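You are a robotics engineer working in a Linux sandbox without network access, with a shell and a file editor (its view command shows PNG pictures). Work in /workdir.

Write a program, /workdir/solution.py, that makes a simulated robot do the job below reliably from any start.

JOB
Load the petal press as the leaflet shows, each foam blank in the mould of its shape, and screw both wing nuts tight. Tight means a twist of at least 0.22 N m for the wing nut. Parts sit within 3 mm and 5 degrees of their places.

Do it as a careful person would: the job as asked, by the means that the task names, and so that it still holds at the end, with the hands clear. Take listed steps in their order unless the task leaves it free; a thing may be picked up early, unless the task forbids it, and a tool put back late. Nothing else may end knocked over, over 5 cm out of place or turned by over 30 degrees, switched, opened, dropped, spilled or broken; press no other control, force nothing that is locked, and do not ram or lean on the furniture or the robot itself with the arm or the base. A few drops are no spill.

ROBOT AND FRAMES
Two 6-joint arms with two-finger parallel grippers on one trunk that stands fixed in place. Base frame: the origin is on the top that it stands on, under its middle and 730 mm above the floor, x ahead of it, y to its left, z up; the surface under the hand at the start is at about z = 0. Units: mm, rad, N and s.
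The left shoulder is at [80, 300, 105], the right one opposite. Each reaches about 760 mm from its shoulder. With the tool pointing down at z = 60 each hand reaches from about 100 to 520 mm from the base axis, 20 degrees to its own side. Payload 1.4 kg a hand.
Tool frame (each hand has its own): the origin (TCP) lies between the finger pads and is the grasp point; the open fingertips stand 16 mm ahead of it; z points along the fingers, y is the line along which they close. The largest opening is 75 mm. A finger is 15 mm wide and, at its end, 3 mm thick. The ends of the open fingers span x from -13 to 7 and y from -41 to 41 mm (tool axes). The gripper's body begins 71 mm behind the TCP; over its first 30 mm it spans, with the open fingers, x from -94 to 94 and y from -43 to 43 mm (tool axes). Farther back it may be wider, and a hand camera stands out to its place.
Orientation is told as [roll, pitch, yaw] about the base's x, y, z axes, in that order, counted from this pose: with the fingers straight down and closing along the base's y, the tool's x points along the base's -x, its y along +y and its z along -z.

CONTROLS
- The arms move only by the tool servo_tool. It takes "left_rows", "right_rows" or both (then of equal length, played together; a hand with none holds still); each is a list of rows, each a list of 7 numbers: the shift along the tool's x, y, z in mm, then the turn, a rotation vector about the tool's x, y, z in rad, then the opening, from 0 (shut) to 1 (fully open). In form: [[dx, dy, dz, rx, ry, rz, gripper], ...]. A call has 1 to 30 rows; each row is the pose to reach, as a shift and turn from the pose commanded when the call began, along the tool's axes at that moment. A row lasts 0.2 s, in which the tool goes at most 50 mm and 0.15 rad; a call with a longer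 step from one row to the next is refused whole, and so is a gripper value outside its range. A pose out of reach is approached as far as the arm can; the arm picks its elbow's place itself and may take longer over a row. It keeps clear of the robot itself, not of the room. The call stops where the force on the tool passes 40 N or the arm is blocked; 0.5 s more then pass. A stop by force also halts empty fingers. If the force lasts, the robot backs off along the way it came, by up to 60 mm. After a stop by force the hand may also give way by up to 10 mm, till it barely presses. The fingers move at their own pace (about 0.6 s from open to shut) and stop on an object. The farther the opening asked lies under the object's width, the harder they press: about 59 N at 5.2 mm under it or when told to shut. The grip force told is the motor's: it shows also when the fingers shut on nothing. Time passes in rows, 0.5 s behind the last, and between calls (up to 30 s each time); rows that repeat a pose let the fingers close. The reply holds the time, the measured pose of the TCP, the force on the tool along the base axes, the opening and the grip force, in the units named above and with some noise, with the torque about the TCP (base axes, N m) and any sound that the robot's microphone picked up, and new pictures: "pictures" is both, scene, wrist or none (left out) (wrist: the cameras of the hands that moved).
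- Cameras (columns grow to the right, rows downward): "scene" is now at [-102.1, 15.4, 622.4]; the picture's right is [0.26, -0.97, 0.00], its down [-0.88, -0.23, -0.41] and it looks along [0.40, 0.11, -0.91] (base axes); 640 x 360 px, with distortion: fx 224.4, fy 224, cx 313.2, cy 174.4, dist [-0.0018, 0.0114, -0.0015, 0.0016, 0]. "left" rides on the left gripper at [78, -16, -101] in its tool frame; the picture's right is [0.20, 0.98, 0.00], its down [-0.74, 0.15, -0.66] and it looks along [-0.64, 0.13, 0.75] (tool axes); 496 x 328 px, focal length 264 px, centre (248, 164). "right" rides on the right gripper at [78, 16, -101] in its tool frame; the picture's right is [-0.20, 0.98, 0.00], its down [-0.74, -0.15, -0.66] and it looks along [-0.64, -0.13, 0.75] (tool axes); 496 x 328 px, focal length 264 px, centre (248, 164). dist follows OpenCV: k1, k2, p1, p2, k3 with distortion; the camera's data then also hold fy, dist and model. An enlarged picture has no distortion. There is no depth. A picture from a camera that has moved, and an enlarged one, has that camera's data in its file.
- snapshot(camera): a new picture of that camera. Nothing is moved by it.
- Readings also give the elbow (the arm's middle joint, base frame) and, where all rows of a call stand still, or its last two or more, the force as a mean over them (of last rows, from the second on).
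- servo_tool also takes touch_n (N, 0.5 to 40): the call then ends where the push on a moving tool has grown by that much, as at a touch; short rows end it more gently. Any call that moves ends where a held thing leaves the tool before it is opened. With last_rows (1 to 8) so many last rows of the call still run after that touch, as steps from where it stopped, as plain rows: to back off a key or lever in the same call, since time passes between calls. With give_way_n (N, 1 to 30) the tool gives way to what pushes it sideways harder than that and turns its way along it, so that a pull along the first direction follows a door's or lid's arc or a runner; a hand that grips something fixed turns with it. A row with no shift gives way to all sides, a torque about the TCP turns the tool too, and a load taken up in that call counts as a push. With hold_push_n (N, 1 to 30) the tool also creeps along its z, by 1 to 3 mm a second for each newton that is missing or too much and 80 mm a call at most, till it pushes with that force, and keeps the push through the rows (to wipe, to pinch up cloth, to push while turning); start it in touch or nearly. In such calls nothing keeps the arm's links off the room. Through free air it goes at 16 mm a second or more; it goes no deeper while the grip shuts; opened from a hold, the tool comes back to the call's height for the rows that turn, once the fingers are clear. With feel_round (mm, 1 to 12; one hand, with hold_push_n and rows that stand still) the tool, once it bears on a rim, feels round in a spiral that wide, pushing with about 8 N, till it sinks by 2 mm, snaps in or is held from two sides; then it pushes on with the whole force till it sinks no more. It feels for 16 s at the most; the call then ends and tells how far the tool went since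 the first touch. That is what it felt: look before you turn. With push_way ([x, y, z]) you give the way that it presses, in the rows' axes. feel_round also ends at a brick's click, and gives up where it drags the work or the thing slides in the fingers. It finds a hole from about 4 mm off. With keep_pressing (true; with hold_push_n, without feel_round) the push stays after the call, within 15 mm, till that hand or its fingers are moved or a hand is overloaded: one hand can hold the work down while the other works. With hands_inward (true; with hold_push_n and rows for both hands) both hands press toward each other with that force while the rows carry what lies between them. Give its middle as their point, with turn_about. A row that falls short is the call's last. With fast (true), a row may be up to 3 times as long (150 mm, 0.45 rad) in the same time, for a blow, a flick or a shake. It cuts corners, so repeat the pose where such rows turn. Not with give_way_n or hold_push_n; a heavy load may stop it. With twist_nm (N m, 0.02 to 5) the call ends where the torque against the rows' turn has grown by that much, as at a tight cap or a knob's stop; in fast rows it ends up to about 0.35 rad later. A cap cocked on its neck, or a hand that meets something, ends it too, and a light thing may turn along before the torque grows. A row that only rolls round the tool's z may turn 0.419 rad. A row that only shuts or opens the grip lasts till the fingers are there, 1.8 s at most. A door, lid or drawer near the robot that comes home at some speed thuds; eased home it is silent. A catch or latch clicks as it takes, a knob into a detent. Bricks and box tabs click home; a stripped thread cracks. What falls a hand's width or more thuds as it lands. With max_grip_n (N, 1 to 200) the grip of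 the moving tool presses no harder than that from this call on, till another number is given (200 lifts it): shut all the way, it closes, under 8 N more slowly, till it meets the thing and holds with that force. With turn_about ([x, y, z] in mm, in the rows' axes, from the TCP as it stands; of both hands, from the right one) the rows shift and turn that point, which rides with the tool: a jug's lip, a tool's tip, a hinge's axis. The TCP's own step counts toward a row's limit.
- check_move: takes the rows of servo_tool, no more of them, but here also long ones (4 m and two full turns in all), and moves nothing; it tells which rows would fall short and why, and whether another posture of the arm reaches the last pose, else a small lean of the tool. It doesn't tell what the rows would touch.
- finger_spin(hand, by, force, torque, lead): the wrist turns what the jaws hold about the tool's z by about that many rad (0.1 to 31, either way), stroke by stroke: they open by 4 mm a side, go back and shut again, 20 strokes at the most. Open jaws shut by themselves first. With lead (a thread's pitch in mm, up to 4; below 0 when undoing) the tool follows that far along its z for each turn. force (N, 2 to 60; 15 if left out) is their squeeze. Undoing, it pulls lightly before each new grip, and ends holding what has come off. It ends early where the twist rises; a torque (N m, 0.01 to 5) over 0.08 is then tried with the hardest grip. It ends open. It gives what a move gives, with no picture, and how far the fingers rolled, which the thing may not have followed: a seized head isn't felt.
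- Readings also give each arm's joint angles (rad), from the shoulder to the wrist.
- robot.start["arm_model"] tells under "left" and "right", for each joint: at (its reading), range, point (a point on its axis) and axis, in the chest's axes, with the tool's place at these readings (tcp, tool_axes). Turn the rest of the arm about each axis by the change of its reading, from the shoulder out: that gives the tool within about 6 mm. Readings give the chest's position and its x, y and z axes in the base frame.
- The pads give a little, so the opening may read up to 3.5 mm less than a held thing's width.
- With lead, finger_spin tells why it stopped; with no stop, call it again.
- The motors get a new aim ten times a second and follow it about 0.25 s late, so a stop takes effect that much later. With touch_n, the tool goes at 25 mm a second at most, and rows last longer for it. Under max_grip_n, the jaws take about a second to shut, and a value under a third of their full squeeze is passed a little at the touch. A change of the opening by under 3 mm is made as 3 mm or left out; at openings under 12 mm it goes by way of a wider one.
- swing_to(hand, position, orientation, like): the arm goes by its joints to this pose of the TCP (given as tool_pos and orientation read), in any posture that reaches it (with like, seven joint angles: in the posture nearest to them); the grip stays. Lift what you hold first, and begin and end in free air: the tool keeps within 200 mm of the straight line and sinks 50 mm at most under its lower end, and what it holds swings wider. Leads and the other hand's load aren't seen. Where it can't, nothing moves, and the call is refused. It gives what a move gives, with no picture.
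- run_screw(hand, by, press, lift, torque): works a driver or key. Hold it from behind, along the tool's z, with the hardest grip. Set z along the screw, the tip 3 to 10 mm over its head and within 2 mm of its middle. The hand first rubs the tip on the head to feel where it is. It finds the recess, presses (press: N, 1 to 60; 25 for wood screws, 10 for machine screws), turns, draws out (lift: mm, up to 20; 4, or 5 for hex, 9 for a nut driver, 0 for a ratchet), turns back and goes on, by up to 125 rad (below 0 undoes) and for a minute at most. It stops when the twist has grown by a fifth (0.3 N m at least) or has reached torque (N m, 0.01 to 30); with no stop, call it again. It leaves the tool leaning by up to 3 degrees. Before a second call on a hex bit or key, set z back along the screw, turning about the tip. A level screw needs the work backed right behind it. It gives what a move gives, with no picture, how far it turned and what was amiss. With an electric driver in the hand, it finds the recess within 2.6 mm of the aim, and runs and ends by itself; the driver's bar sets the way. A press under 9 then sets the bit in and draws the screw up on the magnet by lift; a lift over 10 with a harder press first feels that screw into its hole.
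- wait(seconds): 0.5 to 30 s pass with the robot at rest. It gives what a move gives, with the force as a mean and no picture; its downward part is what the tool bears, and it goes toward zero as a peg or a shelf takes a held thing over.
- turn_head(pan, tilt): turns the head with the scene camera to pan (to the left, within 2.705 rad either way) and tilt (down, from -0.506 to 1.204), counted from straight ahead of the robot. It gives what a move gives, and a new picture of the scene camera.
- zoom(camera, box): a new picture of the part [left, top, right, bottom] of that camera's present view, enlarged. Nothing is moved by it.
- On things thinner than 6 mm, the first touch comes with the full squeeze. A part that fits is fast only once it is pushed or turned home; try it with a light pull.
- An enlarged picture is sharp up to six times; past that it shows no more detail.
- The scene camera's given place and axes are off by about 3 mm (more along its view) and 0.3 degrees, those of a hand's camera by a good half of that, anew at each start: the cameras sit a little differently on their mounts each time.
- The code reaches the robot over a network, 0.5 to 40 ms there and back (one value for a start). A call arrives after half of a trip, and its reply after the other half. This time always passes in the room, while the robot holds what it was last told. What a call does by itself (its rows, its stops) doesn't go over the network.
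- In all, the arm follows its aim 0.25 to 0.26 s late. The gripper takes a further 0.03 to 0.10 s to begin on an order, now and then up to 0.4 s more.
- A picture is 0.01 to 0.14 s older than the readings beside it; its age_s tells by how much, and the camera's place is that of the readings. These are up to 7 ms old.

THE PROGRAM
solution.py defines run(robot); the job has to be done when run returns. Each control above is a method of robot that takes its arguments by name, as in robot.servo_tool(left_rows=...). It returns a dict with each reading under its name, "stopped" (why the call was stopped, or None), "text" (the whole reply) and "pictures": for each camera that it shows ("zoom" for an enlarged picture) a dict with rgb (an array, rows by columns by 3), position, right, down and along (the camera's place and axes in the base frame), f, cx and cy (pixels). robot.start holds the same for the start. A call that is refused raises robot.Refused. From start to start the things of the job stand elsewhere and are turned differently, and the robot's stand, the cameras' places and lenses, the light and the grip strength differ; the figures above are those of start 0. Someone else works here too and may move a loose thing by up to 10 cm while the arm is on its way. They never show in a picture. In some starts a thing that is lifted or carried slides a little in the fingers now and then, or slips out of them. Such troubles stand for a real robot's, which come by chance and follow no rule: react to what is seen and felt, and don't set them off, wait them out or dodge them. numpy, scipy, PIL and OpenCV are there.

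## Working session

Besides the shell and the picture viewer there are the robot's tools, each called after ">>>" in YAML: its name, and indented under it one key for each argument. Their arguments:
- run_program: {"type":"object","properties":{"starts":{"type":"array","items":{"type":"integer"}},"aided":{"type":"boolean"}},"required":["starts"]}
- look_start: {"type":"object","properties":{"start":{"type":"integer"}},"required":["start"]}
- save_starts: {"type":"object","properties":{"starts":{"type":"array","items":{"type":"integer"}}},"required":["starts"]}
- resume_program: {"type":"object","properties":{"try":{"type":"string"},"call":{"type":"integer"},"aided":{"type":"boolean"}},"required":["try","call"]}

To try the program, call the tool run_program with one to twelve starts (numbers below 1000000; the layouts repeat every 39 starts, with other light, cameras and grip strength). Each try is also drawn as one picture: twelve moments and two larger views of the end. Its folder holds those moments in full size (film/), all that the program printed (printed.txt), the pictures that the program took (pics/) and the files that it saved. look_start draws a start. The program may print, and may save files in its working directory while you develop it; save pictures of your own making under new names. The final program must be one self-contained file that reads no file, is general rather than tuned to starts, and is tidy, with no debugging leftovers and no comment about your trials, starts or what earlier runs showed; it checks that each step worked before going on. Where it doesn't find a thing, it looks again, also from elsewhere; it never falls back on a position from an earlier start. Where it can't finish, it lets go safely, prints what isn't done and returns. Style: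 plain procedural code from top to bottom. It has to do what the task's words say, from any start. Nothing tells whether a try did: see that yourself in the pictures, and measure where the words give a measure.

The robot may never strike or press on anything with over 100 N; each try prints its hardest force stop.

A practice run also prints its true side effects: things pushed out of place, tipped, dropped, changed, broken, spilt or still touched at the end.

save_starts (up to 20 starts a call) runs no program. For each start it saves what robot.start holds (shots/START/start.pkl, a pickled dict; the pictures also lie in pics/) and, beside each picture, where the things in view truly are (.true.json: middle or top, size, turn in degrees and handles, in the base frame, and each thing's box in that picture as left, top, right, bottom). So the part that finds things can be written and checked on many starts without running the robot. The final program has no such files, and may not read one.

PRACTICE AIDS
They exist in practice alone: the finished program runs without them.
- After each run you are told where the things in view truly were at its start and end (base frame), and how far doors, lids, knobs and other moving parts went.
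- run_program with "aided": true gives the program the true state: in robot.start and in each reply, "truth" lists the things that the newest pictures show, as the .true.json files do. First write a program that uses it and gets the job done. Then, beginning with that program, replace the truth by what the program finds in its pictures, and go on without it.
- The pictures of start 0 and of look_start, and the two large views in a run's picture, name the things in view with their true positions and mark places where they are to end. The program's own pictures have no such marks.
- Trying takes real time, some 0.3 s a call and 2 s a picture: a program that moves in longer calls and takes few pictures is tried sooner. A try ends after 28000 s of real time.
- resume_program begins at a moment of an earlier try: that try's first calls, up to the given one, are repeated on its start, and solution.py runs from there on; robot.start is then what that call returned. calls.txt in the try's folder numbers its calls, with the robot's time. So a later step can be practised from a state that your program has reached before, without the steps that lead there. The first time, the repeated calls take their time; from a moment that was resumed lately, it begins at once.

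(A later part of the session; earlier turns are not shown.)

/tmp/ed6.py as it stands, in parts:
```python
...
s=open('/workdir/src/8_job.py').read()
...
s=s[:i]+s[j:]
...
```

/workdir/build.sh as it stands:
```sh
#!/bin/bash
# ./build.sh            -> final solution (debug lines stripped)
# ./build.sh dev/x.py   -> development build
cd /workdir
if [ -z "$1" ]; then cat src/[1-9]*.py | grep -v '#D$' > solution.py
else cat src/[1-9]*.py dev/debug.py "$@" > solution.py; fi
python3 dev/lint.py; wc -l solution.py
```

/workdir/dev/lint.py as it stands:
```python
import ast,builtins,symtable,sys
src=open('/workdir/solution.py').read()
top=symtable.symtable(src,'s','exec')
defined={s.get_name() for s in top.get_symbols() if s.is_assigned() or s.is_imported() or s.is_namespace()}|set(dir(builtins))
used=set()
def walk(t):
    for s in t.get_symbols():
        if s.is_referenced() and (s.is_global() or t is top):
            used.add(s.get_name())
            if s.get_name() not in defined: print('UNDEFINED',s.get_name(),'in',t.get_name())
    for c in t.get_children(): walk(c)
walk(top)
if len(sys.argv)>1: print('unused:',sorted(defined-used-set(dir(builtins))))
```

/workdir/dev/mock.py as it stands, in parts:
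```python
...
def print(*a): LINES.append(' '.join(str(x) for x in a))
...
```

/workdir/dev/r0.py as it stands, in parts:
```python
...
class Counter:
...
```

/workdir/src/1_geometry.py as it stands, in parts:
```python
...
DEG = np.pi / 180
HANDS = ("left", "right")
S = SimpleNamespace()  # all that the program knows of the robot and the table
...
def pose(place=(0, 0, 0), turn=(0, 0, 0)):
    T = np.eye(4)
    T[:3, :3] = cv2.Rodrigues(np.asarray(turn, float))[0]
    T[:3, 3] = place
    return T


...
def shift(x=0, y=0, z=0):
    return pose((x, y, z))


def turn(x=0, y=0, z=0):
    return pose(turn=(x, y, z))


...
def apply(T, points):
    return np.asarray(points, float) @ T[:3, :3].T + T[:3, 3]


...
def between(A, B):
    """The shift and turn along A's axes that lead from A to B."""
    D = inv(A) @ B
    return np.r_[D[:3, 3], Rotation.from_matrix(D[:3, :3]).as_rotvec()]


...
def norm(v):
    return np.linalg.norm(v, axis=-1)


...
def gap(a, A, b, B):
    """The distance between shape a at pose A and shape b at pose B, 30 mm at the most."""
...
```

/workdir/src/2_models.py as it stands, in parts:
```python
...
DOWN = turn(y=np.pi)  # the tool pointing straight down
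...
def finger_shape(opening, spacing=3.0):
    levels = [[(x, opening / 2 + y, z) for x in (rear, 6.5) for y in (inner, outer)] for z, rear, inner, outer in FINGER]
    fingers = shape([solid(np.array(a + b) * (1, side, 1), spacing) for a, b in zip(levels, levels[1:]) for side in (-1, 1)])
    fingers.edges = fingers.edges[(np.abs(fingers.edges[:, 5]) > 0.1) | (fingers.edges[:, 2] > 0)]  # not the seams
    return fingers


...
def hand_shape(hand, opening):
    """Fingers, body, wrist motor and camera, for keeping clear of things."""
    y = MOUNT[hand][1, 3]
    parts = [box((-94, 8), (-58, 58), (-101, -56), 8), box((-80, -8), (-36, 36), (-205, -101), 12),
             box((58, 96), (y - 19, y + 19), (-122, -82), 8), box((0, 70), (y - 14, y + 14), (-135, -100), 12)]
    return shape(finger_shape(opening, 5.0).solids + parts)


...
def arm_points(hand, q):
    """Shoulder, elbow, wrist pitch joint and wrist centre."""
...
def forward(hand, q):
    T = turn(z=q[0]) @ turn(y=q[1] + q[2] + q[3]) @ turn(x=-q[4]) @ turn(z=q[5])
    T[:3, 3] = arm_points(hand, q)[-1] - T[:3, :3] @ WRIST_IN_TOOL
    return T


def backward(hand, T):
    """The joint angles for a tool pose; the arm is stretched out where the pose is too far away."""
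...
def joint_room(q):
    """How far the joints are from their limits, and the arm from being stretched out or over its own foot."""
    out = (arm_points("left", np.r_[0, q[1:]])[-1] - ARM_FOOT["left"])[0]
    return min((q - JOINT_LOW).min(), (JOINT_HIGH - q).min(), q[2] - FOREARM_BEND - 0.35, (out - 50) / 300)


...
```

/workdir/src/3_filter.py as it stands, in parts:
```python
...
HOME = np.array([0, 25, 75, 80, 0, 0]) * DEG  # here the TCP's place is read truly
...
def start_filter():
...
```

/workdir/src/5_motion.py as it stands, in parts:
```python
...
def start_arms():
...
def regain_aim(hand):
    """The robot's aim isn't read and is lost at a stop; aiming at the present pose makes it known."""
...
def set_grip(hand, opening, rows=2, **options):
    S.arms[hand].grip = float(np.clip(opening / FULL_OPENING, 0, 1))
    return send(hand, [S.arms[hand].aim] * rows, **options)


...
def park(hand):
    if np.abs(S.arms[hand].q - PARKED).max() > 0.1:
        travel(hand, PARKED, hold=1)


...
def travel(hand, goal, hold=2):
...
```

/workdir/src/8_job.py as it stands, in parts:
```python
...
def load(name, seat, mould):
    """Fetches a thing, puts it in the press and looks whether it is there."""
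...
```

```bash
cd /workdir && cat > dev/probe.py <<'E'


def run(robot):
    S.robot, S.reply = robot, robot.start
    start_arms(); start_filter()
    for hand in HANDS: park(hand)
    hand = "left"
    travel(hand, HOME - (0, 0.4, 0, 0.5, 0, 0))
    regain_aim(hand)
    rng, out = np.random.default_rng(1), []
    q0 = S.arms[hand].q; T0 = forward(hand, q0)
    while len(out) < 900:
        x, y, z, yaw, lean, side = rng.uniform((-120, -330, 15, -np.pi, -0.6, -0.2), (300, 560, 70, np.pi, 0.6, 0.2))
        T = pose((x, y, z), (0, 0, yaw)) @ turn(y=lean) @ turn(x=side) @ DOWN
        q = backward(hand, T)
        if joint_room(q) < 1.5 * DEG or norm(forward(hand, q) - T).max() > 1e-3: continue
        near = min(gap(hand_shape(hand, 70), T @ shift(), b, B) for b, B in S.fixtures)
        if near < -5 or (min(norm(T[:2, 3] - p) for p in ((0, 0), (60, 300), (60, -300))) > 240 and abs(q[0]) < 1.3): continue
        qs = [q0 + (np.r_[q[0], q0[1:]] - q0) * s for s in (0.5, 1)]
        qs += [qs[-1] + (q - qs[-1]) * s for s in (0.33, 0.66, 1)]
        rows = [[*between(T0, forward(hand, a)).tolist(), 0.9] for a in qs]
        try: text = robot.check_move(left_rows=rows)["text"]
        except robot.Refused as e: text = "REFUSED " + str(e)
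        out.append((q, text))
    pickle.dump(out, open("probe.pkl", "wb"))
E
./build.sh dev/probe.py
```

```text
2102 solution.py
```

>>> run_program:
  starts: [52]
  aided: true

```text
start 52: the program ran to its end; ended at 45 s after 907 calls; force stops 0; side effects: none; picture: runs/054_start52/film.png
truly, at the start (base frame, mm): press base middle [272.0, 242.0, 59.0], turned -39.0 degrees; petal mould middle [317.0, 617.0, 12.0], turned -88.0 degrees; leaf blank middle [323.0, 455.0, 16.0], turned -88.0 degrees; mould cover middle [489.0, -194.0, 11.0], turned 76.0 degrees; petal mould middle [436.0, 678.0, 12.0], turned 55.0 degrees; lily blank middle [428.0, 459.0, 16.0], turned -88.0 degrees; mould cover middle [305.0, -141.0, 12.0], turned -105.0 degrees; petal mould middle [201.0, 684.0, 12.0], turned 91.0 degrees; mould cover middle [152.0, -155.0, 11.0], turned -97.0 degrees; clamp bar middle [387.0, 40.0, 13.0], turned -1.0 degrees; washer middle [262.0, 71.0, 15.0], turned 89.0 degrees; washer middle [261.0, 9.0, 15.0], turned 89.0 degrees; wing nut middle [163.0, 82.0, 15.0], turned -68.0 degrees; wing nut middle [19.0, 114.0, 9.0], turned -89.0 degrees; leaflet middle [596.0, 256.0, 133.0], turned -90.0 degrees; parts board middle [320.0, -59.0, 7.0], turned -91.0 degrees
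truly, at the end (base frame, mm): press base middle [272.0, 242.0, 59.0], turned -39.0 degrees; leaf blank middle [323.0, 455.0, 16.0], turned -88.0 degrees; mould cover middle [489.0, -194.0, 11.0], turned 76.0 degrees; lily blank middle [428.0, 459.0, 16.0], turned -88.0 degrees; mould cover middle [305.0, -141.0, 12.0], turned -105.0 degrees; petal mould middle [201.0, 684.0, 12.0], turned 91.0 degrees; mould cover middle [152.0, -155.0, 11.0], turned -97.0 degrees; clamp bar middle [387.0, 40.0, 13.0], turned -1.0 degrees; washer middle [262.0, 71.0, 15.0], turned 89.0 degrees; washer middle [261.0, 9.0, 15.0], turned 89.0 degrees; wing nut middle [163.0, 82.0, 15.0], turned -68.0 degrees; wing nut middle [19.0, 114.0, 9.0], turned -89.0 degrees; leaflet middle [596.0, 256.0, 133.0], turned -90.0 degrees; parts board middle [319.0, 555.0, 7.0], turned -88.0 degrees
```

```bash
cd /workdir; python3 - <<'E'
import pickle,re,collections
o=pickle.load(open('runs/054_start52/probe.pkl','rb'))
c=collections.Counter(re.sub(r'[-\d.]+','#',t.split('\n')[0])[:200] for q,t in o)
for k,v in c.most_common(14): print(v,k)
E
```

```text
638 every row is in reach
52 left hand would fall short: row #, #, #, # (row #: the arm would meet the robot's body; short by # mm and # rad; another posture of the arm reaches the last pose)
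36 left hand would fall short: row # (row #: joint # at its end (# is at the shoulder); short by # mm and # rad; another posture of the arm reaches the last pose)
33 left hand would fall short: row # (row #: the arm would meet the robot's body; short by # mm and # rad; no clear posture reaches the last pose from here; it does with the tool turned by [#, #, #] rad 
26 left hand would fall short: row #, #, #, # (row #: the arm would meet the robot's body; short by # mm and # rad; no clear posture reaches the last pose from here; it does with the tool turned by [#, #
21 left hand would fall short: row #, #, # (row #: the arm would meet the robot's body; short by # mm and # rad; no clear posture reaches the last pose from here; it does with the tool turned by [#, #, #
19 left hand would fall short: row #, #, # (row #: the arm would meet the robot's body; short by # mm and # rad; another posture of the arm reaches the last pose)
19 left hand would fall short: row # (row #: the arm would meet the robot's body; short by # mm and # rad; no clear posture reaches the last pose from here)
12 left hand would fall short: row # (row #: joint #, # at its end (# is at the shoulder); short by # mm and # rad; another posture of the arm reaches the last pose)
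11 left hand would fall short: row # (row #: the arm would meet the robot's body; short by # mm and # rad; another posture of the arm reaches the last pose)
7 left hand would fall short: row # (row #: joint # at its end (# is at the shoulder); short by # mm and # rad; no clear posture reaches the last pose from here; it does with the tool turned by [#, #, #
5 left hand would fall short: row #, #, #, # (row #: the arm would meet the robot's body; short by # mm and # rad; no clear posture reaches the last pose from here)
4 left hand would fall short: row #, # (row #: the arm would meet the robot's body; short by # mm and # rad; another posture of the arm reaches the last pose)
3 left hand would fall short: row # (row #: joint # at its end (# is at the shoulder); short by # mm and # rad; no clear posture reaches the last pose from here)
```

```bash
cd /workdir && cat > /tmp/an.py <<'E'
import pickle,re,sys
src=''.join(open(f'/workdir/src/{f}').read() for f in ['1_geometry.py','2_models.py','3_filter.py','4_vision.py','5_motion.py'])
exec(src); np.set_printoptions(precision=0,suppress=True,linewidth=200)
o=pickle.load(open('runs/054_start52/probe.pkl','rb'))
H=hand_shape('left',68)
def seg(p,a,b):
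    t=np.clip((p-a)@(b-a)/((b-a)@(b-a)),0,1); return norm(p-a-t[:,None]*(b-a))
rows=[]
for q,t in o:
    T=forward('left',q); P=apply(T,H.points); J=arm_points('left',q)
    fore=J[1]+(J[2]-J[1])*np.linspace(0,1,20)[:,None]; wr=J[2:]
    mast=(np.array([0,0,0.]),np.array([0,0,600.])); own=(np.array([60,300,0.]),np.array([60,300,105.])); oth=(np.array([60,-300,0.]),np.array([60,-300,105.]))
    f=[seg(P,*own).min(),seg(P,J[0],J[1]).min(),seg(P,*mast).min(),seg(fore,*mast).min(),seg(wr,*mast).min(),seg(P,*oth).min()]
    lab=0 if 'every row' in t else 1 if 'another posture' in t else 2
    body='body' in t; first=int(re.search(r'\(row (\d)',t).group(1)) if lab else 0
    rows.append((lab,body,first,q,f,t,T))
pickle.dump(rows,open('/tmp/rows.pkl','wb'))
F=np.array([r[4] for r in rows]); L=np.array([r[0] for r in rows]); B=np.array([r[1] for r in rows]); FI=np.array([r[2] for r in rows])
names='hand-own hand-upper hand-mast fore-mast wrist-mast hand-other'.split()
for k,n in enumerate(names): print(n,'ok min',np.sort(F[L==0,k])[:8])
bad=(L>0)&B
print('body fails',bad.sum(),'with last row only',(bad&(FI==5)).sum(),'no posture',(bad&(L==2)).sum())
for i in np.flatnonzero(bad&(FI==5))[:70:2]: print(L[i],F[i],rows[i][3]/DEG,rows[i][6][:3,3],re.search(r'short by ([\d.]+)',rows[i][5]).group(1))
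E
python3 /tmp/an.py
```

```text
hand-own ok min [61. 63. 64. 67. 67. 68. 70. 70.]
hand-upper ok min [36. 38. 44. 46. 47. 48. 48. 49.]
hand-mast ok min [35. 35. 37. 38. 41. 42. 43. 43.]
fore-mast ok min [ 4.  4. 13. 25. 40. 48. 49. 50.]
wrist-mast ok min [ 83.  84.  93.  95.  98. 102. 104. 106.]
hand-other ok min [75. 77. 80. 81. 82. 83. 85. 85.]
body fails 196 with last row only 63 no posture 110
2 [ 72.  53. 345. 223. 427. 619.] [ 46. -29. 142.  71.  -3.  95.] [126. 417.  55.] 4.0
2 [ 95.  79. 397. 284. 483. 677.] [ 81.  -9. 142.  63. -18. -74.] [170. 411.  35.] 3.0
2 [ 91.  72. 397. 229. 464. 683.] [ 81. -22. 143.  63.  -1.  95.] [ 43. 454.  33.] 11.0
2 [ 65.  46. 365. 211. 447. 642.] [ 87. -26. 148.  60.  10. -47.] [ 68. 408.  22.] 41.0
1 [281. 219.  55.  85. 103. 188.] [-85.  19.  97.  63.   3. 114.] [140. -66.  61.] 50.0
2 [364. 236. 107. 116. 184.  98.] [ -79.   38.   83.   56.  -19. -104.] [  53. -156.   20.] 49.0
1 [150. 130.  49. 126. 116. 295.] [-86. -13. 136.  47.   4. -44.] [57. 87. 35.] 95.0
1 [334. 261.  36.  49.  93.  80.] [-92.  28.  95.  23.   2. -11.] [  41. -180.   34.] 36.0
2 [411. 219. 104.   7. 158. 126.] [-103.   47.   52.   78.  -23.   84.] [ -68. -156.   62.] 75.0
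2 [ 87.  71. 391. 229. 445. 685.] [ 71. -22. 156.  45.  28.  78.] [ -6. 463.  21.] 27.0
1 [129. 112.  53. 127. 127. 352.] [-85. -12. 138.  59. -32.  98.] [ 25. 114.  28.] 115.0
2 [ 97.  80. 378. 250. 468. 685.] [ 85. -17. 146.  57.  28.  60.] [-41. 437.  50.] 6.0
2 [ 77.  61. 373. 320. 497. 655.] [ 79.  -1. 140.  65. -13. -39.] [142. 384.  27.] 27.0
2 [383. 219.  87.  34. 142. 129.] [-108.   40.   65.   61.   -2.   56.] [ -54. -163.   59.] 40.0
2 [355. 195.  53.  21. 150. 132.] [-105.   51.   60.   86.   16.   62.] [ 38. -98.  30.] 34.0
2 [ 77.  58. 351. 210. 434. 658.] [105. -30. 139.  70. -27.  76.] [ 62. 438.  69.] 7.0
2 [ 79.  60. 367. 265. 459. 668.] [112. -16. 141.  65.  -2. -33.] [ 49. 410.  38.] 26.0
2 [399. 205. 133.  69. 182.  63.] [ -88.   48.   52.   80.   15. -114.] [  80. -187.   57.] 15.0
2 [101.  81.  59. 178. 170. 350.] [-79. -24. 148.  48. -24.  74.] [ 65. 125.  16.] 9.0
2 [364. 229.  81.  92. 169. 102.] [-84.  42.  80.  61. -35. -97.] [ -23. -144.   33.] 24.0
1 [131. 112.  50. 163. 163. 345.] [-74. -11. 145.  47. -33. -74.] [-13.  99.  45.] 120.0
2 [406. 210. 107.  97. 212.  89.] [-83.  52.  54.  72.  19. -52.] [ 139. -156.   15.] 16.0
2 [ 79.  60. 380. 234. 433. 678.] [112. -25. 149.  53.  -4. -58.] [ 54. 445.  20.] 26.0
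2 [ 80.  59. 371. 338. 477. 673.] [127.   6. 134.  69. -12. -14.] [ 36. 409.  36.] 8.0
2 [101.  88. 405. 304. 488. 699.] [ 64.  -5. 143.  58.  18.  64.] [ 37. 455.  20.] 12.0
2 [380. 221. 105. 115. 218.  67.] [-79.  48.  56.  61.  -5. -24.] [ 120. -190.   40.] 28.0
2 [103.  85. 406. 287. 484. 702.] [ 96.  -9. 139.  67. -30. 106.] [ 92. 449.  20.] 13.0
2 [ 72.  53. 218. 265. 265. 473.] [-42. -26. 154.  54.  20.  82.] [214. 294.  22.] 6.0
2 [ 62.  48. 261. 304. 322. 523.] [-17. -19. 151.  63.  28.  71.] [179. 384.  43.] 6.0
2 [ 95.  77.  76. 171. 171. 371.] [-73. -18. 140.  65. -26.  93.] [ 72. 150.  33.] 12.0
2 [ 86.  71. 326. 313. 473. 633.] [108.  -3. 144.  59.  24.  49.] [-65. 372.  25.] 6.0
2 [ 62.  44. 253. 304. 346. 514.] [ -6. -30. 146.  64. -10.  71.] [180. 300.  36.] 12.0
```

```bash
cd /workdir && cat > /tmp/an2.py <<'E'
import pickle,re,sys
src=''.join(open(f'/workdir/src/{f}').read() for f in ['1_geometry.py','2_models.py','3_filter.py','4_vision.py','5_motion.py'])
exec(src); np.set_printoptions(precision=0,suppress=True,linewidth=200)
rows=[r for r in pickle.load(open('/tmp/rows.pkl','rb')) if r[0]==0 or (r[0]==2 and r[1])]
extra=[[-81.73,26.97,93.23,21.48,2.8,6.55],[-81.5,28.03,96.05,17.12,2.54,6.55],[-68.27,-21.88,136.11,68.49,1.9,-76.37],[-67.6,-21.4,140,62,1.9,-75.7],[-72.52,-22.17,133.94,73.93,0.32,-80.41],[-84.76,40.79,71.48,66.57,9.74,-80.18]]
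H=hand_shape('left',68)
parts={'fing':np.vstack([s.edges[:,:3] for s in H.solids[:4]]),'body':H.solids[4].edges[:,:3],'motor':H.solids[5].edges[:,:3],'cam':H.solids[6].edges[:,:3]}
def seg(p,a,b):
    a,b=np.array(a,float),np.array(b,float)
    t=np.clip((p-a)@(b-a)/((b-a)@(b-a)),0,1); return norm(p-a-t[:,None]*(b-a)).min()
def boxd(p,c,h): return norm(np.maximum(np.abs(p-c)-h,0)).min()
def feats(q):
    T=forward('left',q); J=arm_points('left',q); f={}
    for n,p in parts.items():
        P=apply(T,p)
        f[n+'-own']=seg(P,(60,300,0),(60,300,105)); f[n+'-upper']=seg(P,J[0],J[1]); f[n+'-mast']=seg(P,(0,0,0),(0,0,600)); f[n+'-oth']=seg(P,(60,-300,0),(60,-300,105))
        f[n+'-foot']=min(boxd(P,(59,300*s,4),(35,100,4)) for s in (1,-1))
    f['fore-mast']=seg(J[1]+(J[2]-J[1])*np.linspace(0,1,20)[:,None],(0,0,0),(0,0,600)); f['wrist-mast']=seg(J[2:],(0,0,0),(0,0,600))
    return f
F=[feats(r[3]) for r in rows]; keys=list(F[0]); X=np.array([[f[k] for k in keys] for f in F]); y=np.array([r[0]==2 for r in rows])
th=np.zeros(len(keys))
def loss(th):
    p=(X<th).any(axis=1); return (p&~y).sum()*0.5+(~p&y).sum()
for it in range(4):
    for k in range(len(keys)):
        c=np.arange(0,160,2.); L=[loss(np.r_[th[:k],v,th[k+1:]]) for v in c]; th[k]=c[np.argmin(L)]
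p=(X<th).any(axis=1); print('fp',(p&~y).sum(),'fn',(~p&y).sum(),'of',y.sum()); print({k:t for k,t in zip(keys,th) if t})
for k,n in enumerate(keys): print(n,np.sort(X[~y,k])[:4],end='; ')
print()
for i in np.flatnonzero(~p&y)[:14]: print('FN',rows[i][3]/DEG,rows[i][6][:3,3],re.search(r'short by ([\d.]+)',rows[i][5]).group(1),rows[i][2],{k:round(v) for k,v in F[i].items() if v<(45 if 'foot' in k else 100)})
for q in extra: print('X',forward('left',np.array(q)*DEG)[:3,3],{k:round(v) for k,v in feats(np.array(q)*DEG).items() if v<(60 if 'foot' in k else 135)})
E
python3 /tmp/an2.py | sed "s/np.float64//g; s/'//g"
```

```text
fp 27 fn 16 of 110
{fing-own: (78.0), fing-mast: (58.0), fing-oth: (82.0), fing-foot: (22.0), body-foot: (54.0), motor-mast: (44.0), fore-mast: (62.0)}
fing-own [68. 70. 72. 73.]; fing-upper [49. 52. 55. 55.]; fing-mast [41. 44. 45. 53.]; fing-oth [ 88.  91.  93. 102.]; fing-foot [ 1. 12. 17. 17.]; body-own [64. 69. 71. 73.]; body-upper [46. 51. 53. 53.]; body-mast [35. 35. 38. 43.]; body-oth [77. 78. 81. 82.]; body-foot [29. 37. 44. 47.]; motor-own [ 91.  92. 100. 101.]; motor-upper [72. 73. 80. 83.]; motor-mast [52. 56. 57. 58.]; motor-oth [102. 110. 111. 112.]; motor-foot [72. 87. 93. 94.]; cam-own [61. 64. 67. 68.]; cam-upper [37. 38. 44. 48.]; cam-mast [37. 41. 43. 43.]; cam-oth [ 87.  96.  97. 117.]; cam-foot [43. 44. 54. 55.]; fore-mast [ 4.  4. 13. 25.]; wrist-mast [83. 84. 93. 95.]; 
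FN [-126.  -30.  140.   63.   16.  -42.] [ -6. 183.  59.] 180.0 2 {fing-own: 92, fing-upper: 75, fing-foot: 42, body-own: 91, body-upper: 73, cam-own: 86, cam-upper: 74}
FN [ 81. -22. 143.  63.  -1.  95.] [ 43. 454.  33.] 11.0 5 {fing-own: 91, fing-upper: 72, fing-foot: 22, body-own: 92, body-upper: 73}
FN [-117.   32.   81.   69.   -4.    5.] [-105.  -16.   51.] 121.0 2 {fing-mast: 67, body-mast: 66, motor-mast: 88, cam-mast: 70, fore-mast: 81}
FN [-38.   0. 133.  74. -19. -48.] [ 96. 164.  61.] 14.0 5 {fing-own: 96, fing-upper: 76, fing-foot: 44, body-own: 97, body-upper: 77}
FN [-74. -26. 149.  49.  11. -79.] [ 98. 134.  17.] 6.0 5 {fing-upper: 94, fing-foot: 29, body-upper: 81, cam-mast: 95}
FN [-123.   49.   69.   62.   29.  100.] [ -97. -161.   22.] 162.0 2 {}
FN [-123.   36.   87.   83.   -3.    1.] [-95.  81.  40.] 164.0 2 {fing-mast: 61, body-mast: 62, motor-mast: 90}
FN [-129.   -3.  132.   75.   15.   36.] [ 45. 172.  68.] 198.0 2 {fing-own: 90, fing-upper: 71, fing-mast: 99, body-own: 94, body-upper: 72, body-mast: 98, cam-upper: 82}
FN [-79. -24. 148.  48. -24.  74.] [ 65. 125.  16.] 9.0 5 {fing-upper: 98, fing-mast: 86, fing-foot: 36, body-upper: 82, body-mast: 61}
FN [-127.   26.   93.   69.   -2.   28.] [-114.   48.   43.] 188.0 2 {fing-mast: 87, body-mast: 86, cam-mast: 76}
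FN [-96. -10. 136.  71. -10. -47.] [-13. 192.  58.] 40.0 3 {fing-own: 85, fing-upper: 65, fing-mast: 96, fing-foot: 39, body-own: 86, body-upper: 67, body-mast: 65, motor-mast: 71}
FN [-97. -20. 140.  62.  -0.  62.] [ 81. 154.  44.] 120.0 4 {fing-own: 91, fing-upper: 72, fing-mast: 89, fing-foot: 26, body-own: 91, body-upper: 72, body-mast: 64, motor-mast: 87}
FN [-118.   29.   88.   55.   31.  -59.] [-84. -83.  40.] 133.0 2 {fing-mast: 65, body-mast: 67, motor-mast: 96, fore-mast: 89}
FN [128. -19. 138.  66.  -8. -45.] [ 27. 431.  57.] 9.0 5 {fing-own: 84, fing-upper: 64, fing-foot: 34, body-own: 84, body-upper: 64}
X [ 144. -189.   54.] {fing-oth: 95, fing-foot: 33, body-oth: 82, motor-mast: 113, motor-oth: 135, cam-mast: 103, fore-mast: 103}
X [ 146. -190.   36.] {fing-oth: 94, fing-foot: 21, body-oth: 76, motor-mast: 113, motor-oth: 128, cam-mast: 105, fore-mast: 104}
X [ 80. 149.  63.] {fing-own: 98, fing-upper: 79, fing-mast: 119, fing-foot: 46, body-own: 99, body-upper: 80, body-mast: 116, motor-upper: 118, cam-mast: 95}
X [ 84. 143.  45.] {fing-own: 101, fing-upper: 81, fing-mast: 119, fing-foot: 31, body-own: 102, body-upper: 82, body-mast: 116, motor-own: 132, motor-upper: 113, cam-mast: 93}
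X [ 61. 155.  76.] {fing-own: 96, fing-upper: 78, fing-mast: 111, fing-foot: 58, body-own: 97, body-upper: 79, body-mast: 108, motor-upper: 119, motor-mast: 128, cam-mast: 98}
X [  86. -139.   22.] {fing-mast: 110, fing-oth: 103, fing-foot: 24, body-mast: 104, body-oth: 104, motor-mast: 120, motor-oth: 127, cam-mast: 130, fore-mast: 87}
```

```bash
cd /workdir && cat >> /tmp/an2.py <<'E'
P=np.array([r[6][:3,3] for r in rows]); Q=np.array([r[3] for r in rows])
D=np.array([norm(P[:,:2]-c) for c in ((60,300),(0,0),(60,-300))]).T
for k,n in enumerate(('own','mast','other')):
    m=D.argmin(axis=1)==k
    print(n,[(a,f'{y[m&(D[:,k]>=a)&(D[:,k]<a+20)].sum()}/{(m&(D[:,k]>=a)&(D[:,k]<a+20)).sum()}') for a in range(80,260,20)])
m=(D[:,0]<200)&(D[:,0]>120)
rel=np.degrees(np.arctan2(P[:,1]-300,P[:,0]-60))
print([(a,f'{y[m&(rel>=a)&(rel<a+30)].sum()}/{(m&(rel>=a)&(rel<a+30)).sum()}') for a in range(-150,150,30)])
ft=np.min([X[:,keys.index(k)] for k in('fing-foot','body-foot','cam-foot')],axis=0)
print('foot',[(a,f'{y[(ft>=a)&(ft<a+10)].sum()}/{((ft>=a)&(ft<a+10)).sum()}') for a in range(0,100,10)])
print('yaw',[(a,f'{y[(Q[:,0]/DEG>=a)&(Q[:,0]/DEG<a+10)].sum()}/{((Q[:,0]/DEG>=a)&(Q[:,0]/DEG<a+10)).sum()}') for a in range(-150,-50,10)])
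E
python3 /tmp/an2.py | tail -6 | sed "s/'//g"
```

```text
own [(80, 0/0), (100, 7/14), (120, 17/36), (140, 14/59), (160, 7/89), (180, 1/74), (200, 1/78), (220, 0/89), (240, 0/28)]
mast [(80, 2/3), (100, 14/29), (120, 4/22), (140, 7/33), (160, 8/38), (180, 6/29), (200, 1/23), (220, 0/28), (240, 0/0)]
other [(80, 0/0), (100, 2/2), (120, 6/7), (140, 7/11), (160, 4/16), (180, 2/7), (200, 0/5), (220, 0/4), (240, 0/0)]
[(-150, 10/10), (-120, 5/9), (-90, 6/24), (-60, 0/26), (-30, 1/37), (0, 0/37), (30, 3/34), (60, 7/37), (90, 5/30), (120, 4/22)]
foot [(0, 7/8), (10, 14/17), (20, 16/25), (30, 15/38), (40, 13/54), (50, 6/55), (60, 4/62), (70, 5/65), (80, 6/66), (90, 4/63)]
yaw [(-150, 0/0), (-140, 0/0), (-130, 10/10), (-120, 19/19), (-110, 23/25), (-100, 11/18), (-90, 10/42), (-80, 8/95), (-70, 0/53), (-60, 0/43)]
```

```bash
cd /workdir && cat > dev/probe.py <<'E'


def run(robot):
    S.robot, S.reply = robot, robot.start
    start_arms(); start_filter()
    for hand in HANDS: park(hand)
    hand = "left"
    travel(hand, HOME - (0, 0.4, 0, 0.5, 0, 0))
    regain_aim(hand)
    rng, out = np.random.default_rng(2), []
    q0 = S.arms[hand].q; T0 = forward(hand, q0)
    known = [forward(hand, np.array(q) * DEG) for q in ([-81.73,26.97,93.23,21.48,2.8,6.55], [-68.27,-21.88,136.11,68.49,1.9,-76.37], [-84.76,40.79,71.48,66.57,9.74,-80.18])]
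    known = [shift(z=z - T[2, 3]) @ T for T in known for z in (16, 30, 45, 60)]
    while len(out) < 1500:
        x, y, z, yaw, lean, side = rng.uniform((-120, -330, 16, -np.pi, -0.6, -0.3), (300, 560, 30, np.pi, 0.6, 0.3))
        T = known.pop(0) if known else pose((x, y, z), (0, 0, yaw)) @ turn(y=lean) @ turn(x=side) @ DOWN
        q = backward(hand, T)
        if joint_room(q) < 1.5 * DEG or norm(forward(hand, q) - T).max() > 1e-3 or q[0] < -115 * DEG: continue
        if min(norm(T[:2, 3] - p) for p in ((0, 0), (60, 300), (60, -300))) > 215: continue
        if min(gap(hand_shape(hand, 60), T, b, B) for b, B in S.fixtures) < -8: continue
        ups = [backward(hand, shift(z=h) @ T) for h in (90, 45, 0)]
        if min(joint_room(u) for u in ups) < 0: ups = [q - (0, a, 0, 0, 0, 0) for a in (0.3, 0.15, 0)]
        first = np.r_[0, ups[0][1:]]
        qs = [(q0 + first) / 2, first] + [first + (ups[0] - first) * s for s in (0.33, 0.66)] + ups
        rows = [[*between(T0, forward(hand, a)).tolist(), 0.8] for a in qs]
        try: text = robot.check_move(left_rows=rows)["text"]
        except robot.Refused as e: text = "REFUSED " + str(e)
        out.append((q, qs, text))
    pickle.dump(out, open("probe.pkl", "wb"))
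E
./build.sh dev/probe.py
```

```text
2106 solution.py
```

>>> run_program:
  starts: [52]
  aided: true

```text
start 52: the program ran to its end; ended at 68 s after 1507 calls; force stops 0; side effects: none; picture: runs/055_start52/film.png
truly, at the start (base frame, mm): press base middle [272.0, 242.0, 59.0], turned -39.0 degrees; petal mould middle [317.0, 617.0, 12.0], turned -88.0 degrees; leaf blank middle [323.0, 455.0, 16.0], turned -88.0 degrees; mould cover middle [489.0, -194.0, 11.0], turned 76.0 degrees; petal mould middle [436.0, 678.0, 12.0], turned 55.0 degrees; lily blank middle [428.0, 459.0, 16.0], turned -88.0 degrees; mould cover middle [305.0, -141.0, 12.0], turned -105.0 degrees; petal mould middle [201.0, 684.0, 12.0], turned 91.0 degrees; mould cover middle [152.0, -155.0, 11.0], turned -97.0 degrees; clamp bar middle [387.0, 40.0, 13.0], turned -1.0 degrees; washer middle [262.0, 71.0, 15.0], turned 89.0 degrees; washer middle [261.0, 9.0, 15.0], turned 89.0 degrees; wing nut middle [163.0, 82.0, 15.0], turned -68.0 degrees; wing nut middle [19.0, 114.0, 9.0], turned -89.0 degrees; leaflet middle [596.0, 256.0, 133.0], turned -90.0 degrees; parts board middle [320.0, -59.0, 7.0], turned -91.0 degrees
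truly, at the end (base frame, mm): press base middle [272.0, 242.0, 59.0], turned -39.0 degrees; leaf blank middle [323.0, 455.0, 16.0], turned -88.0 degrees; mould cover middle [489.0, -194.0, 11.0], turned 76.0 degrees; lily blank middle [428.0, 459.0, 16.0], turned -88.0 degrees; mould cover middle [305.0, -141.0, 12.0], turned -105.0 degrees; petal mould middle [201.0, 684.0, 12.0], turned 91.0 degrees; mould cover middle [152.0, -155.0, 11.0], turned -97.0 degrees; clamp bar middle [387.0, 40.0, 13.0], turned -1.0 degrees; washer middle [262.0, 71.0, 15.0], turned 89.0 degrees; washer middle [261.0, 9.0, 15.0], turned 89.0 degrees; wing nut middle [163.0, 82.0, 15.0], turned -68.0 degrees; wing nut middle [19.0, 114.0, 9.0], turned -89.0 degrees; leaflet middle [596.0, 256.0, 133.0], turned -90.0 degrees; parts board middle [319.0, 555.0, 7.0], turned -88.0 degrees
```

```bash
cd /workdir; python3 - <<'E'
import pickle,re,collections
o=pickle.load(open('runs/055_start52/probe.pkl','rb'))
for q,qs,t in o[:12]: print(t[:150])
c=collections.Counter((re.findall(r'\(row (\d)',t) or ['-'])[0]+(' body' if 'body' in t else ' joint' if 'joint' in t else '')+(' none' if 'no clear' in t else ' other' if 'another' in t else '') for q,qs,t in o)
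print(sorted(c.items()))
E
```

```text
left hand would fall short: row 7 (row 7: the arm would meet the robot's body; short by 24.0 mm and 0.0 rad; no clear posture reaches the last pose fr
left hand would fall short: row 7 (row 7: the arm would meet the robot's body; short by 5.0 mm and 0.0 rad; no clear posture reaches the last pose fro
every row is in reach
every row is in reach
left hand would fall short: row 6, 7 (row 6: the arm would meet the robot's body; short by 12.0 mm and 0.0 rad; no clear posture reaches the last pose
left hand would fall short: row 7 (row 7: the arm would meet the robot's body; short by 42.0 mm and 0.0 rad; no clear posture reaches the last pose fr
left hand would fall short: row 7 (row 7: the arm would meet the robot's body; short by 28.0 mm and 0.0 rad; no clear posture reaches the last pose fr
left hand would fall short: row 7 (row 7: the arm would meet the robot's body; short by 9.0 mm and 0.07 rad; no clear posture reaches the last pose fr
left hand would fall short: row 7 (row 7: the arm would meet the robot's body; short by 26.0 mm and 0.0 rad; no clear posture reaches the last pose fr
left hand would fall short: row 7 (row 7: the arm would meet the robot's body; short by 12.0 mm and 0.035 rad; no clear posture reaches the last pose 
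every row is in reach
every row is in reach
[('-', 1030), ('2 body none', 17), ('3 body none', 12), ('3 body other', 5), ('3 joint none', 1), ('3 joint other', 1), ('4 body none', 4), ('4 body other', 6), ('4 joint none', 6), ('4 joint other', 5), ('5 body none', 60), ('5 body other', 19), ('5 joint none', 27), ('5 joint other', 37), ('5 none', 32), ('5 other', 4), ('6 body none', 44), ('6 body other', 12), ('6 none', 3), ('7 body none', 158), ('7 body other', 11), ('7 none', 5), ('7 other', 1)]
```

```bash
cd /workdir && cat > /tmp/an3.py <<'E'
import pickle,re,sys
src=''.join(open(f'/workdir/src/{f}').read() for f in ['1_geometry.py','2_models.py','3_filter.py','4_vision.py','5_motion.py'])
exec(src); np.set_printoptions(precision=0,suppress=True,linewidth=200)
o=pickle.load(open('runs/055_start52/probe.pkl','rb'))
S_=[]
for q,qs,t in o:
    if 'every row' in t: S_.append((q,0,0))
    elif 'body' in t and re.search(r'\(row ([567])',t) and 'no clear' in t: S_.append((q,1,int(re.search(r'\(row (\d)',t).group(1))))
    m=re.search(r'\(row 7: the arm would meet.*?short by ([\d.]+) mm and 0.0 rad',t)
    if m: S_.append((backward('left',shift(z=float(m.group(1))+3)@forward('left',q)),0,-1)); S_.append((backward('left',shift(z=float(m.group(1))-3)@forward('left',q)),1,-1))
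Q=np.array([s[0] for s in S_]); y=np.array([s[1] for s in S_])>0; bd=np.array([s[2] for s in S_])<0
Ts=np.array([forward('left',q) for q in Q]); Js=np.array([arm_points('left',q) for q in Q])
print(len(y),y.sum(),bd.sum())
def grid(xs,ys,zs): return np.array(list(product(xs,ys,zs)),float)
def world(p): return np.einsum('nij,mj->nmi',Ts[:,:3,:3],p)+Ts[:,None,:3,3]
def boxd(p,c,h):
    d=np.abs(p-c)-h; return (norm(np.maximum(d,0))+np.minimum(d.max(-1),0)).min(1)
def cyl(p,c,h): 
    d=np.stack([norm(p[...,:2]-c),np.maximum(p[...,2]-h,0)],-1); return norm(d).min(1)
fing=lambda w: finger_shape(w,8.0).probes
H=hand_shape('left',60)
parts={'tip':grid([0],[-30,30],[16]),'tcp':grid([0],[0],[0]),'fing':fing(60),'f0':fing(0),'f75':fing(75),'body':H.solids[4].edges[::2,:3],'motor':H.solids[5].edges[::2,:3],'cam':H.solids[6].edges[::2,:3]}
F={}
for n,p in parts.items():
    P=world(p)
    for h in (8,40,70): F[f'{n}-foot{h}']=np.minimum(*(boxd(P,(59,300*s,h/2),(35,100,h/2)) for s in (1,-1)))
    F[n+'-pil']=np.minimum(*(cyl(P,(60,300*s),105) for s in (1,-1))); F[n+'-mast']=cyl(P,(0,0),600); F[n+'-mfoot']=cyl(P,(0,0),20)
F['fore-mast']=cyl(Js[:,1,None]+(Js[:,2]-Js[:,1])[:,None]*np.linspace(0,1,20)[:,None],(0,0),600); F['wrist-mast']=cyl(Js[:,2:],(0,0),600)
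keys=list(F); X=np.array([F[k] for k in keys]).T
pickle.dump((keys,X,y,bd,Q,Ts),open('/tmp/x.pkl','wb'))
th=np.full(len(keys),-99.); w=np.where(bd,0.3,1)
def loss(p): return (w*(p!=y)).sum()
for it in range(7):
    cur=(X<th).any(axis=1); best=(loss(cur),)
    for k in range(len(keys)):
        for v in np.arange(-10,160,2.):
            l=loss(cur|(X[:,k]<v))
            if l<best[0]: best=(l,k,v)
    if len(best)==1: break
    th[best[1]]=best[2]
    for k in np.flatnonzero(th>-99):
        c=np.r_[-99,np.arange(-10,160,2.)]; th[k]=c[np.argmin([loss((X<np.r_[th[:k],v,th[k+1:]]).any(axis=1)) for v in c])]
    p=(X<th).any(axis=1); print({k:t for k,t in zip(keys,th) if t>-99},'fp',(p&~y&~bd).sum(),'fn',(~p&y&~bd).sum())
E
python3 /tmp/an3.py | sed "s/np.float64//g; s/'//g"
```

```text
1578 405 286
{f75-foot70: (4.0)} fp 19 fn 121
{f75-foot70: (4.0), fore-mast: (76.0)} fp 43 fn 62
{f75-foot70: (4.0), f75-mfoot: (60.0), fore-mast: (76.0)} fp 46 fn 45
{f75-foot70: (4.0), f75-mfoot: (60.0), body-foot40: (18.0), fore-mast: (76.0)} fp 53 fn 29
{f75-foot70: (4.0), f75-mfoot: (60.0), body-foot40: (18.0), body-pil: (62.0), fore-mast: (76.0)} fp 53 fn 25
{f75-foot70: (4.0), f75-mfoot: (60.0), body-foot40: (18.0), body-pil: (62.0), body-mfoot: (60.0), fore-mast: (76.0)} fp 53 fn 21
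{f75-foot70: (4.0), f75-mfoot: (60.0), body-foot40: (18.0), body-pil: (62.0), body-mfoot: (60.0), cam-pil: (60.0), fore-mast: (76.0)} fp 54 fn 17
```

```bash
cd /workdir && cat > /tmp/an4.py <<'E'
import pickle,re,sys
src=''.join(open(f'/workdir/src/{f}').read() for f in ['1_geometry.py','2_models.py','3_filter.py','4_vision.py','5_motion.py'])
exec(src); np.set_printoptions(precision=0,suppress=True,linewidth=200)
keys,X,y,bd,Q,Ts=pickle.load(open('/tmp/x.pkl','rb'))
c=lambda k: X[:,keys.index(k)]
other=(c('f75-foot70')<4)|(c('f75-mfoot')<60)|(c('body-foot40')<18)
m=~other&(c('fore-mast')<100)
for a in range(0,100,10):
    k=m&(c('fore-mast')>=a)&(c('fore-mast')<a+10); print(a,y[k].sum(),k.sum(),end=' | ')
print()
for i in np.flatnonzero(m&~y&(c('fore-mast')<66))[:10]: J=arm_points('left',Q[i]); print('ok',Q[i]/DEG,J[1],J[2],round(c('fore-mast')[i]),bd[i])
for i in np.flatnonzero(m&y&(c('fore-mast')>50))[:10]: J=arm_points('left',Q[i]); print('bad',Q[i]/DEG,J[1],J[2],round(c('fore-mast')[i]),bd[i])
E
python3 /tmp/an4.py; cat > dev/probe.py <<'E'


def run(robot):
    S.robot, S.reply = robot, robot.start
    start_arms(); start_filter()
    for hand in HANDS: park(hand)
    hand = "left"
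    travel(hand, HOME - (0, 0.4, 0, 0.5, 0, 0))
    old = [o for o in pickle.load(open("/workdir/runs/055_start52/probe.pkl", "rb")) if "(row 7: the arm would meet" in o[2]][:14]
    import re
    for w in (75, 40, 5):
        set_grip(hand, w, 4)
        regain_aim(hand)
        T0 = forward(hand, S.arms[hand].q)
        for g in (1.0, 0.1):
            print("!", w, g, [(re.findall(r"short by ([\d.]+)", robot.check_move(left_rows=[[*between(T0, forward(hand, a)).tolist(), g] for a in qs])["text"]) or ["-"])[0] for q, qs, t in old])
E
./build.sh dev/probe.py
```

```text
0 1 7 | 10 3 11 | 20 7 11 | 30 9 12 | 40 11 13 | 50 8 13 | 60 9 14 | 70 5 9 | 80 6 23 | 90 5 30 | 
ok [-105.   28.   85.   60.   23.  -96.] [ 23. 162. 339.] [-43. -78. 299.] 21 True
ok [-91.  32.  79.  68. -16.  26.] [ 56. 139. 328.] [  51. -111.  298.] 53 True
ok [-93.  34.  84.  63.   1.  66.] [ 51. 133. 324.] [  37. -111.  261.] 44 False
ok [-103.   31.   88.   55.  -30.   73.] [ 25. 147. 331.] [-30. -90. 263.] 10 False
ok [-102.   32.   89.   37.    0.   46.] [ 27. 143. 329.] [-22. -93. 254.] 7 False
ok [-101.   42.   67.   70.    3.  -86.] [ 23. 105. 300.] [ -25. -141.  273.] 3 False
ok [-101.   43.   71.   71.  -26.   65.] [ 22. 105. 299.] [ -25. -140.  258.] 3 False
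ok [-97.  33.  85.  45. -17.  47.] [ 40. 137. 326.] [   9. -105.  261.] 22 False
ok [-92.  30.  90.  54. -15.  86.] [ 55. 148. 334.] [ 48. -94. 263.] 51 False
ok [-99.  33.  84.  48.  16. -86.] [ 34. 139. 327.] [  -5. -103.  268.] 11 False
bad [-85.  40.  68.  70.  10. -80.] [ 77. 110. 306.] [ 100. -140.  284.] 87 True
bad [-85.  41.  70.  68.  10. -80.] [ 77. 109. 306.] [ 100. -140.  275.] 87 False
bad [-86.  -3. 126.  73.   4.  22.] [ 61. 292. 369.] [ 77.  55. 284.] 95 True
bad [-113.   39.   77.   74.  -10.  -14.] [-12. 127. 309.] [-107. -100.  253.] 61 False
bad [-87.  44.  69.  75. -30. -86.] [ 70.  98. 296.] [  82. -150.  256.] 75 True
bad [-112.   37.   82.   31.    1.   10.] [ -6. 133. 315.] [-95. -93. 249.] 55 False
bad [-91.  32.  80.  67. -16.  26.] [ 56. 139. 328.] [  51. -111.  292.] 53 True
bad [-112.    9.  130.   62.  -13.  -51.] [ 37. 243. 366.] [-40.  53. 220.] 66 False
bad [-114.   22.  100.   38.   -2.   10.] [ 12. 189. 349.] [-84. -29. 268.] 65 False
bad [-111.   51.   53.   78.   -0.   27.] [-20.  89. 270.] [-109. -147.  268.] 50 False
2093 solution.py
```

>>> run_program:
  starts: [52]
  aided: true

```text
start 52: the program ran to its end; ended at 24 s after 96 calls; force stops 0; side effects: none; picture: runs/056_start52/film.png
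truly, at the start (base frame, mm): press base middle [272.0, 242.0, 59.0], turned -39.0 degrees; petal mould middle [317.0, 617.0, 12.0], turned -88.0 degrees; leaf blank middle [323.0, 455.0, 16.0], turned -88.0 degrees; mould cover middle [489.0, -194.0, 11.0], turned 76.0 degrees; petal mould middle [436.0, 678.0, 12.0], turned 55.0 degrees; lily blank middle [428.0, 459.0, 16.0], turned -88.0 degrees; mould cover middle [305.0, -141.0, 12.0], turned -105.0 degrees; petal mould middle [201.0, 684.0, 12.0], turned 91.0 degrees; mould cover middle [152.0, -155.0, 11.0], turned -97.0 degrees; clamp bar middle [387.0, 40.0, 13.0], turned -1.0 degrees; washer middle [262.0, 71.0, 15.0], turned 89.0 degrees; washer middle [261.0, 9.0, 15.0], turned 89.0 degrees; wing nut middle [163.0, 82.0, 15.0], turned -68.0 degrees; wing nut middle [19.0, 114.0, 9.0], turned -89.0 degrees; leaflet middle [596.0, 256.0, 133.0], turned -90.0 degrees; parts board middle [320.0, -59.0, 7.0], turned -91.0 degrees
truly, at the end (base frame, mm): press base middle [272.0, 242.0, 59.0], turned -39.0 degrees; leaf blank middle [323.0, 455.0, 16.0], turned -88.0 degrees; mould cover middle [489.0, -194.0, 11.0], turned 76.0 degrees; lily blank middle [428.0, 459.0, 16.0], turned -88.0 degrees; mould cover middle [305.0, -141.0, 12.0], turned -105.0 degrees; petal mould middle [201.0, 684.0, 12.0], turned 91.0 degrees; mould cover middle [152.0, -155.0, 11.0], turned -97.0 degrees; clamp bar middle [387.0, 40.0, 13.0], turned -1.0 degrees; washer middle [262.0, 71.0, 15.0], turned 89.0 degrees; washer middle [261.0, 9.0, 15.0], turned 89.0 degrees; wing nut middle [163.0, 82.0, 15.0], turned -68.0 degrees; wing nut middle [19.0, 114.0, 9.0], turned -89.0 degrees; leaflet middle [596.0, 256.0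, 133.0], turned -90.0 degrees; parts board middle [319.0, 555.0, 7.0], turned -88.0 degrees
! 75 1.0 ['25.0', '5.0', '42.0', '28.0', '10.0', '26.0', '12.0', '20.0', '44.0', '9.0', '24.0', '47.0', '43.0', '37.0']
! 75 0.1 ['25.0', '5.0', '42.0', '28.0', '10.0', '26.0', '12.0', '20.0', '44.0', '9.0', '24.0', '47.0', '43.0', '37.0']
! 40 1.0 ['-', '-', '-', '-', '-', '-', '-', '-', '22.0', '5.0', '-', '-', '44.0', '-']
! 40 0.1 ['-', '-', '-', '-', '-', '-', '-', '-', '22.0', '5.0', '-', '-', '44.0', '-']
! 5 1.0 ['-', '-', '-', '-', '-', '-', '-', '-', '-', '-', '-', '-', '36.0', '-']
! 5 0.1 ['-', '-', '-', '-', '-', '-', '-', '-', '-', '-', '-', '-', '36.0', '-']
```

```bash
cd /workdir && grep -B14 -A8 "slip washer" runs/053_start56/log.txt | grep -v "  try" | cut -c1-140; echo; grep -B9 -A6 "force on the tool" runs/053_start53/log.txt | cut -c1-160; for s in 53 57 40; do grep -B4 -A12 "! slip" runs/053_start$s/log.txt | grep "slip \|TRUTH\|STOPPED\|travel\|gripped" | cut -c1-100 | head -14; done
```

```text
   align 5 [-0.32 -0.02  0.33  0.13  0.25 -0.41]
   TRUTH washer (456.0, 105.0, 123.0) 169.0 1
   fit#232 left washer 1: q=0.77 n=62 chi=0.0 d=[ 0.02  0.03  0.04 -0.1   0.01  0.  ]
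   fit#233 left base: q=0.79 n=30 chi=0.1 d=[ 0.34 -0.01  0.08  0.01 -0.05  0.  ]
   fit left base: only 8
   REL washer 1 on base [ 69.27  -0.31 123.23   0.11   0.35  29.59]
   off [ 0.53 -0.02  5.23 -0.19 -0.3  -0.41]
   TRUTH washer (456.0, 104.0, 116.0) 169.0 5
   fit#234 left washer 1: q=0.84 n=56 chi=3.5 d=[ 0.32  0.03  0.46 -0.12  5.53  0.03]
   fit#235 left base: q=0.81 n=39 chi=0.0 d=[-0.    0.06  0.04 -0.    0.    0.  ]
   fit#236 left base: q=0.80 n=14 chi=0.3 d=[ 0.1  -0.07 -0.05  0.04  0.04 -0.04]
   REL washer 1 on base [ 69.99  -0.1  115.51   1.63  -4.03  29.52]
   REL washer 1 on base [ 69.99  -0.1  115.51   1.63  -4.03  29.52]
   STOPPED stopped in row 2 (left hand): the held thing left the tool; the commanded pose is now the measured one
! slip washer 1 [504.55  78.7  125.81]
   TRUTH petal mould (405.0, 149.0, 20.0) -41.0 0
   TRUTH washer (457.0, 105.0, 101.0) 97.0 0
   fit left base: only 0
   fit left washer 1: only 0
   REL washer 1 on base [ 70.  -0. 100.   0.  -0.  30.]
   travel left legs=1 checks=1 margin=-0 least 30 ends 30 30
   fit#237 left base: q=0.62 n=52 chi=2.4 d=[0.09 1.53 0.29 0.19 0.03 0.06]
   fit#238 left washer 1: q=0.87 n=62 chi=0.5 d=[ 0.26 -0.44  0.98  0.11  0.03  0.02]

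   TRUTH wing nut (238.0, 41.0, 14.0) 99.0 90
   TRUTH wing nut (266.0, -108.0, 14.0) -18.0 90
   fit#66 right blue cover: q=0.91 n=182 chi=0.6 d=[-0.15 -0.04  0.54  0.23 -0.25  0.55]
   held [ 0.86 -0.09 -0.19  0.27 -0.13  0.52]
   plan blue cover: 6 ways from 2.9, direct inf, relay 3.0
   relay [115.5  -69.95   0.  ] -102.26957510682205
   travel right legs=2 checks=7 margin=-0 least 17 ends 13 29
   TRUTH mould cover (115.0, -75.0, 35.0) -103.0 1
   fit#67 right blue cover: q=0.93 n=182 chi=0.1 d=[ 0.01  0.05  0.08  0.03 -0.1   0.04]
   STOPPED stopped in row 1 (right hand): the force on the tool passed its limit at 40 N (the readings are from after the stop); the commanded pose is now the m
   TRUTH mould cover (115.0, -73.0, 6.0) -103.0 0
   fit#68 right blue cover: q=0.91 n=208 chi=0.1 d=[-0.38 -0.44  0.37 -0.52  0.14  0.09]
   plan blue cover: 6 ways from 2.9, direct 2.9, relay inf
   way left [ 40.    0.  -17.5   0.    0.    0. ]
   travel right legs=1 checks=7 margin=-3 least 22 ends 28 30
   travel left legs=1 checks=1 margin=-0 least 28 ends 30 26
   travel left legs=2 checks=3 margin=-0 least 23 ends 23 23
   STOPPED stopped in row 8 (left hand): the held thing left the tool; the commanded pose is now the
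! slip lily [395.38 282.53 117.56]
   TRUTH lily blank (424.0, 318.0, 5.0) -120.0 6
   travel left legs=2 checks=7 margin=-0 least 30 ends 30 30
   travel left legs=2 checks=3 margin=-0 least 26 ends 30 30
   travel left legs=1 checks=1 margin=-1 least 8 ends 16 8
   STOPPED stopped in row 9 (left hand): the held thing left the tool; the commanded pose is now the
! slip teal cover [ 316.33 -110.33  100.68]
   TRUTH mould cover (297.0, -172.0, 12.0) -110.0 0
   travel left legs=2 checks=3 margin=-0 least 30 ends 30 30
   travel left legs=2 checks=3 margin=-0 least 29 ends 28 30
   travel left legs=2 checks=33 margin=-0 least 12 ends 8 22
   STOPPED stopped in row 5 (left hand): the held thing left the tool; the commanded pose is now the
! slip teal cover [ 236.74 -106.23  130.79]
   TRUTH mould cover (198.0, -105.0, 11.0) -177.0 3
   travel left legs=2 checks=9 margin=-0 least 30 ends 30 28
   travel left legs=3 checks=107 margin=-1 least 24 ends 27 30
   gripped blue mould: 55.7 of 56.0, 58.5 N
   STOPPED stopped in row 6 (left hand): the held thing left the tool; the commanded pose is now the
! slip blue mould [380.11 364.42  44.76]
   travel left legs=1 checks=1 margin=-0 least 26 ends 24 30
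   travel left legs=1 checks=1 margin=-0 least 30 ends 30 30
   TRUTH petal mould (382.0, 332.0, 12.0) 95.0 0
   STOPPED stopped in row 2 (left hand): the held thing left the tool; the commanded pose is now the
   gripped leaf: 29.1 of 34.0, 2.8 N
   STOPPED stopped in row 6 (left hand): the held thing left the tool; the commanded pose is now the
! slip leaf [376.33 190.16  53.82]
   travel left legs=1 checks=1 margin=-0 least 22 ends 20 30
   travel left legs=1 checks=1 margin=-0 least 30 ends 30 30
   TRUTH leaf blank (373.0, 185.0, 16.0) -91.0 0
   gripped teal cover: 55.3 of 56.0, 58.8 N
```

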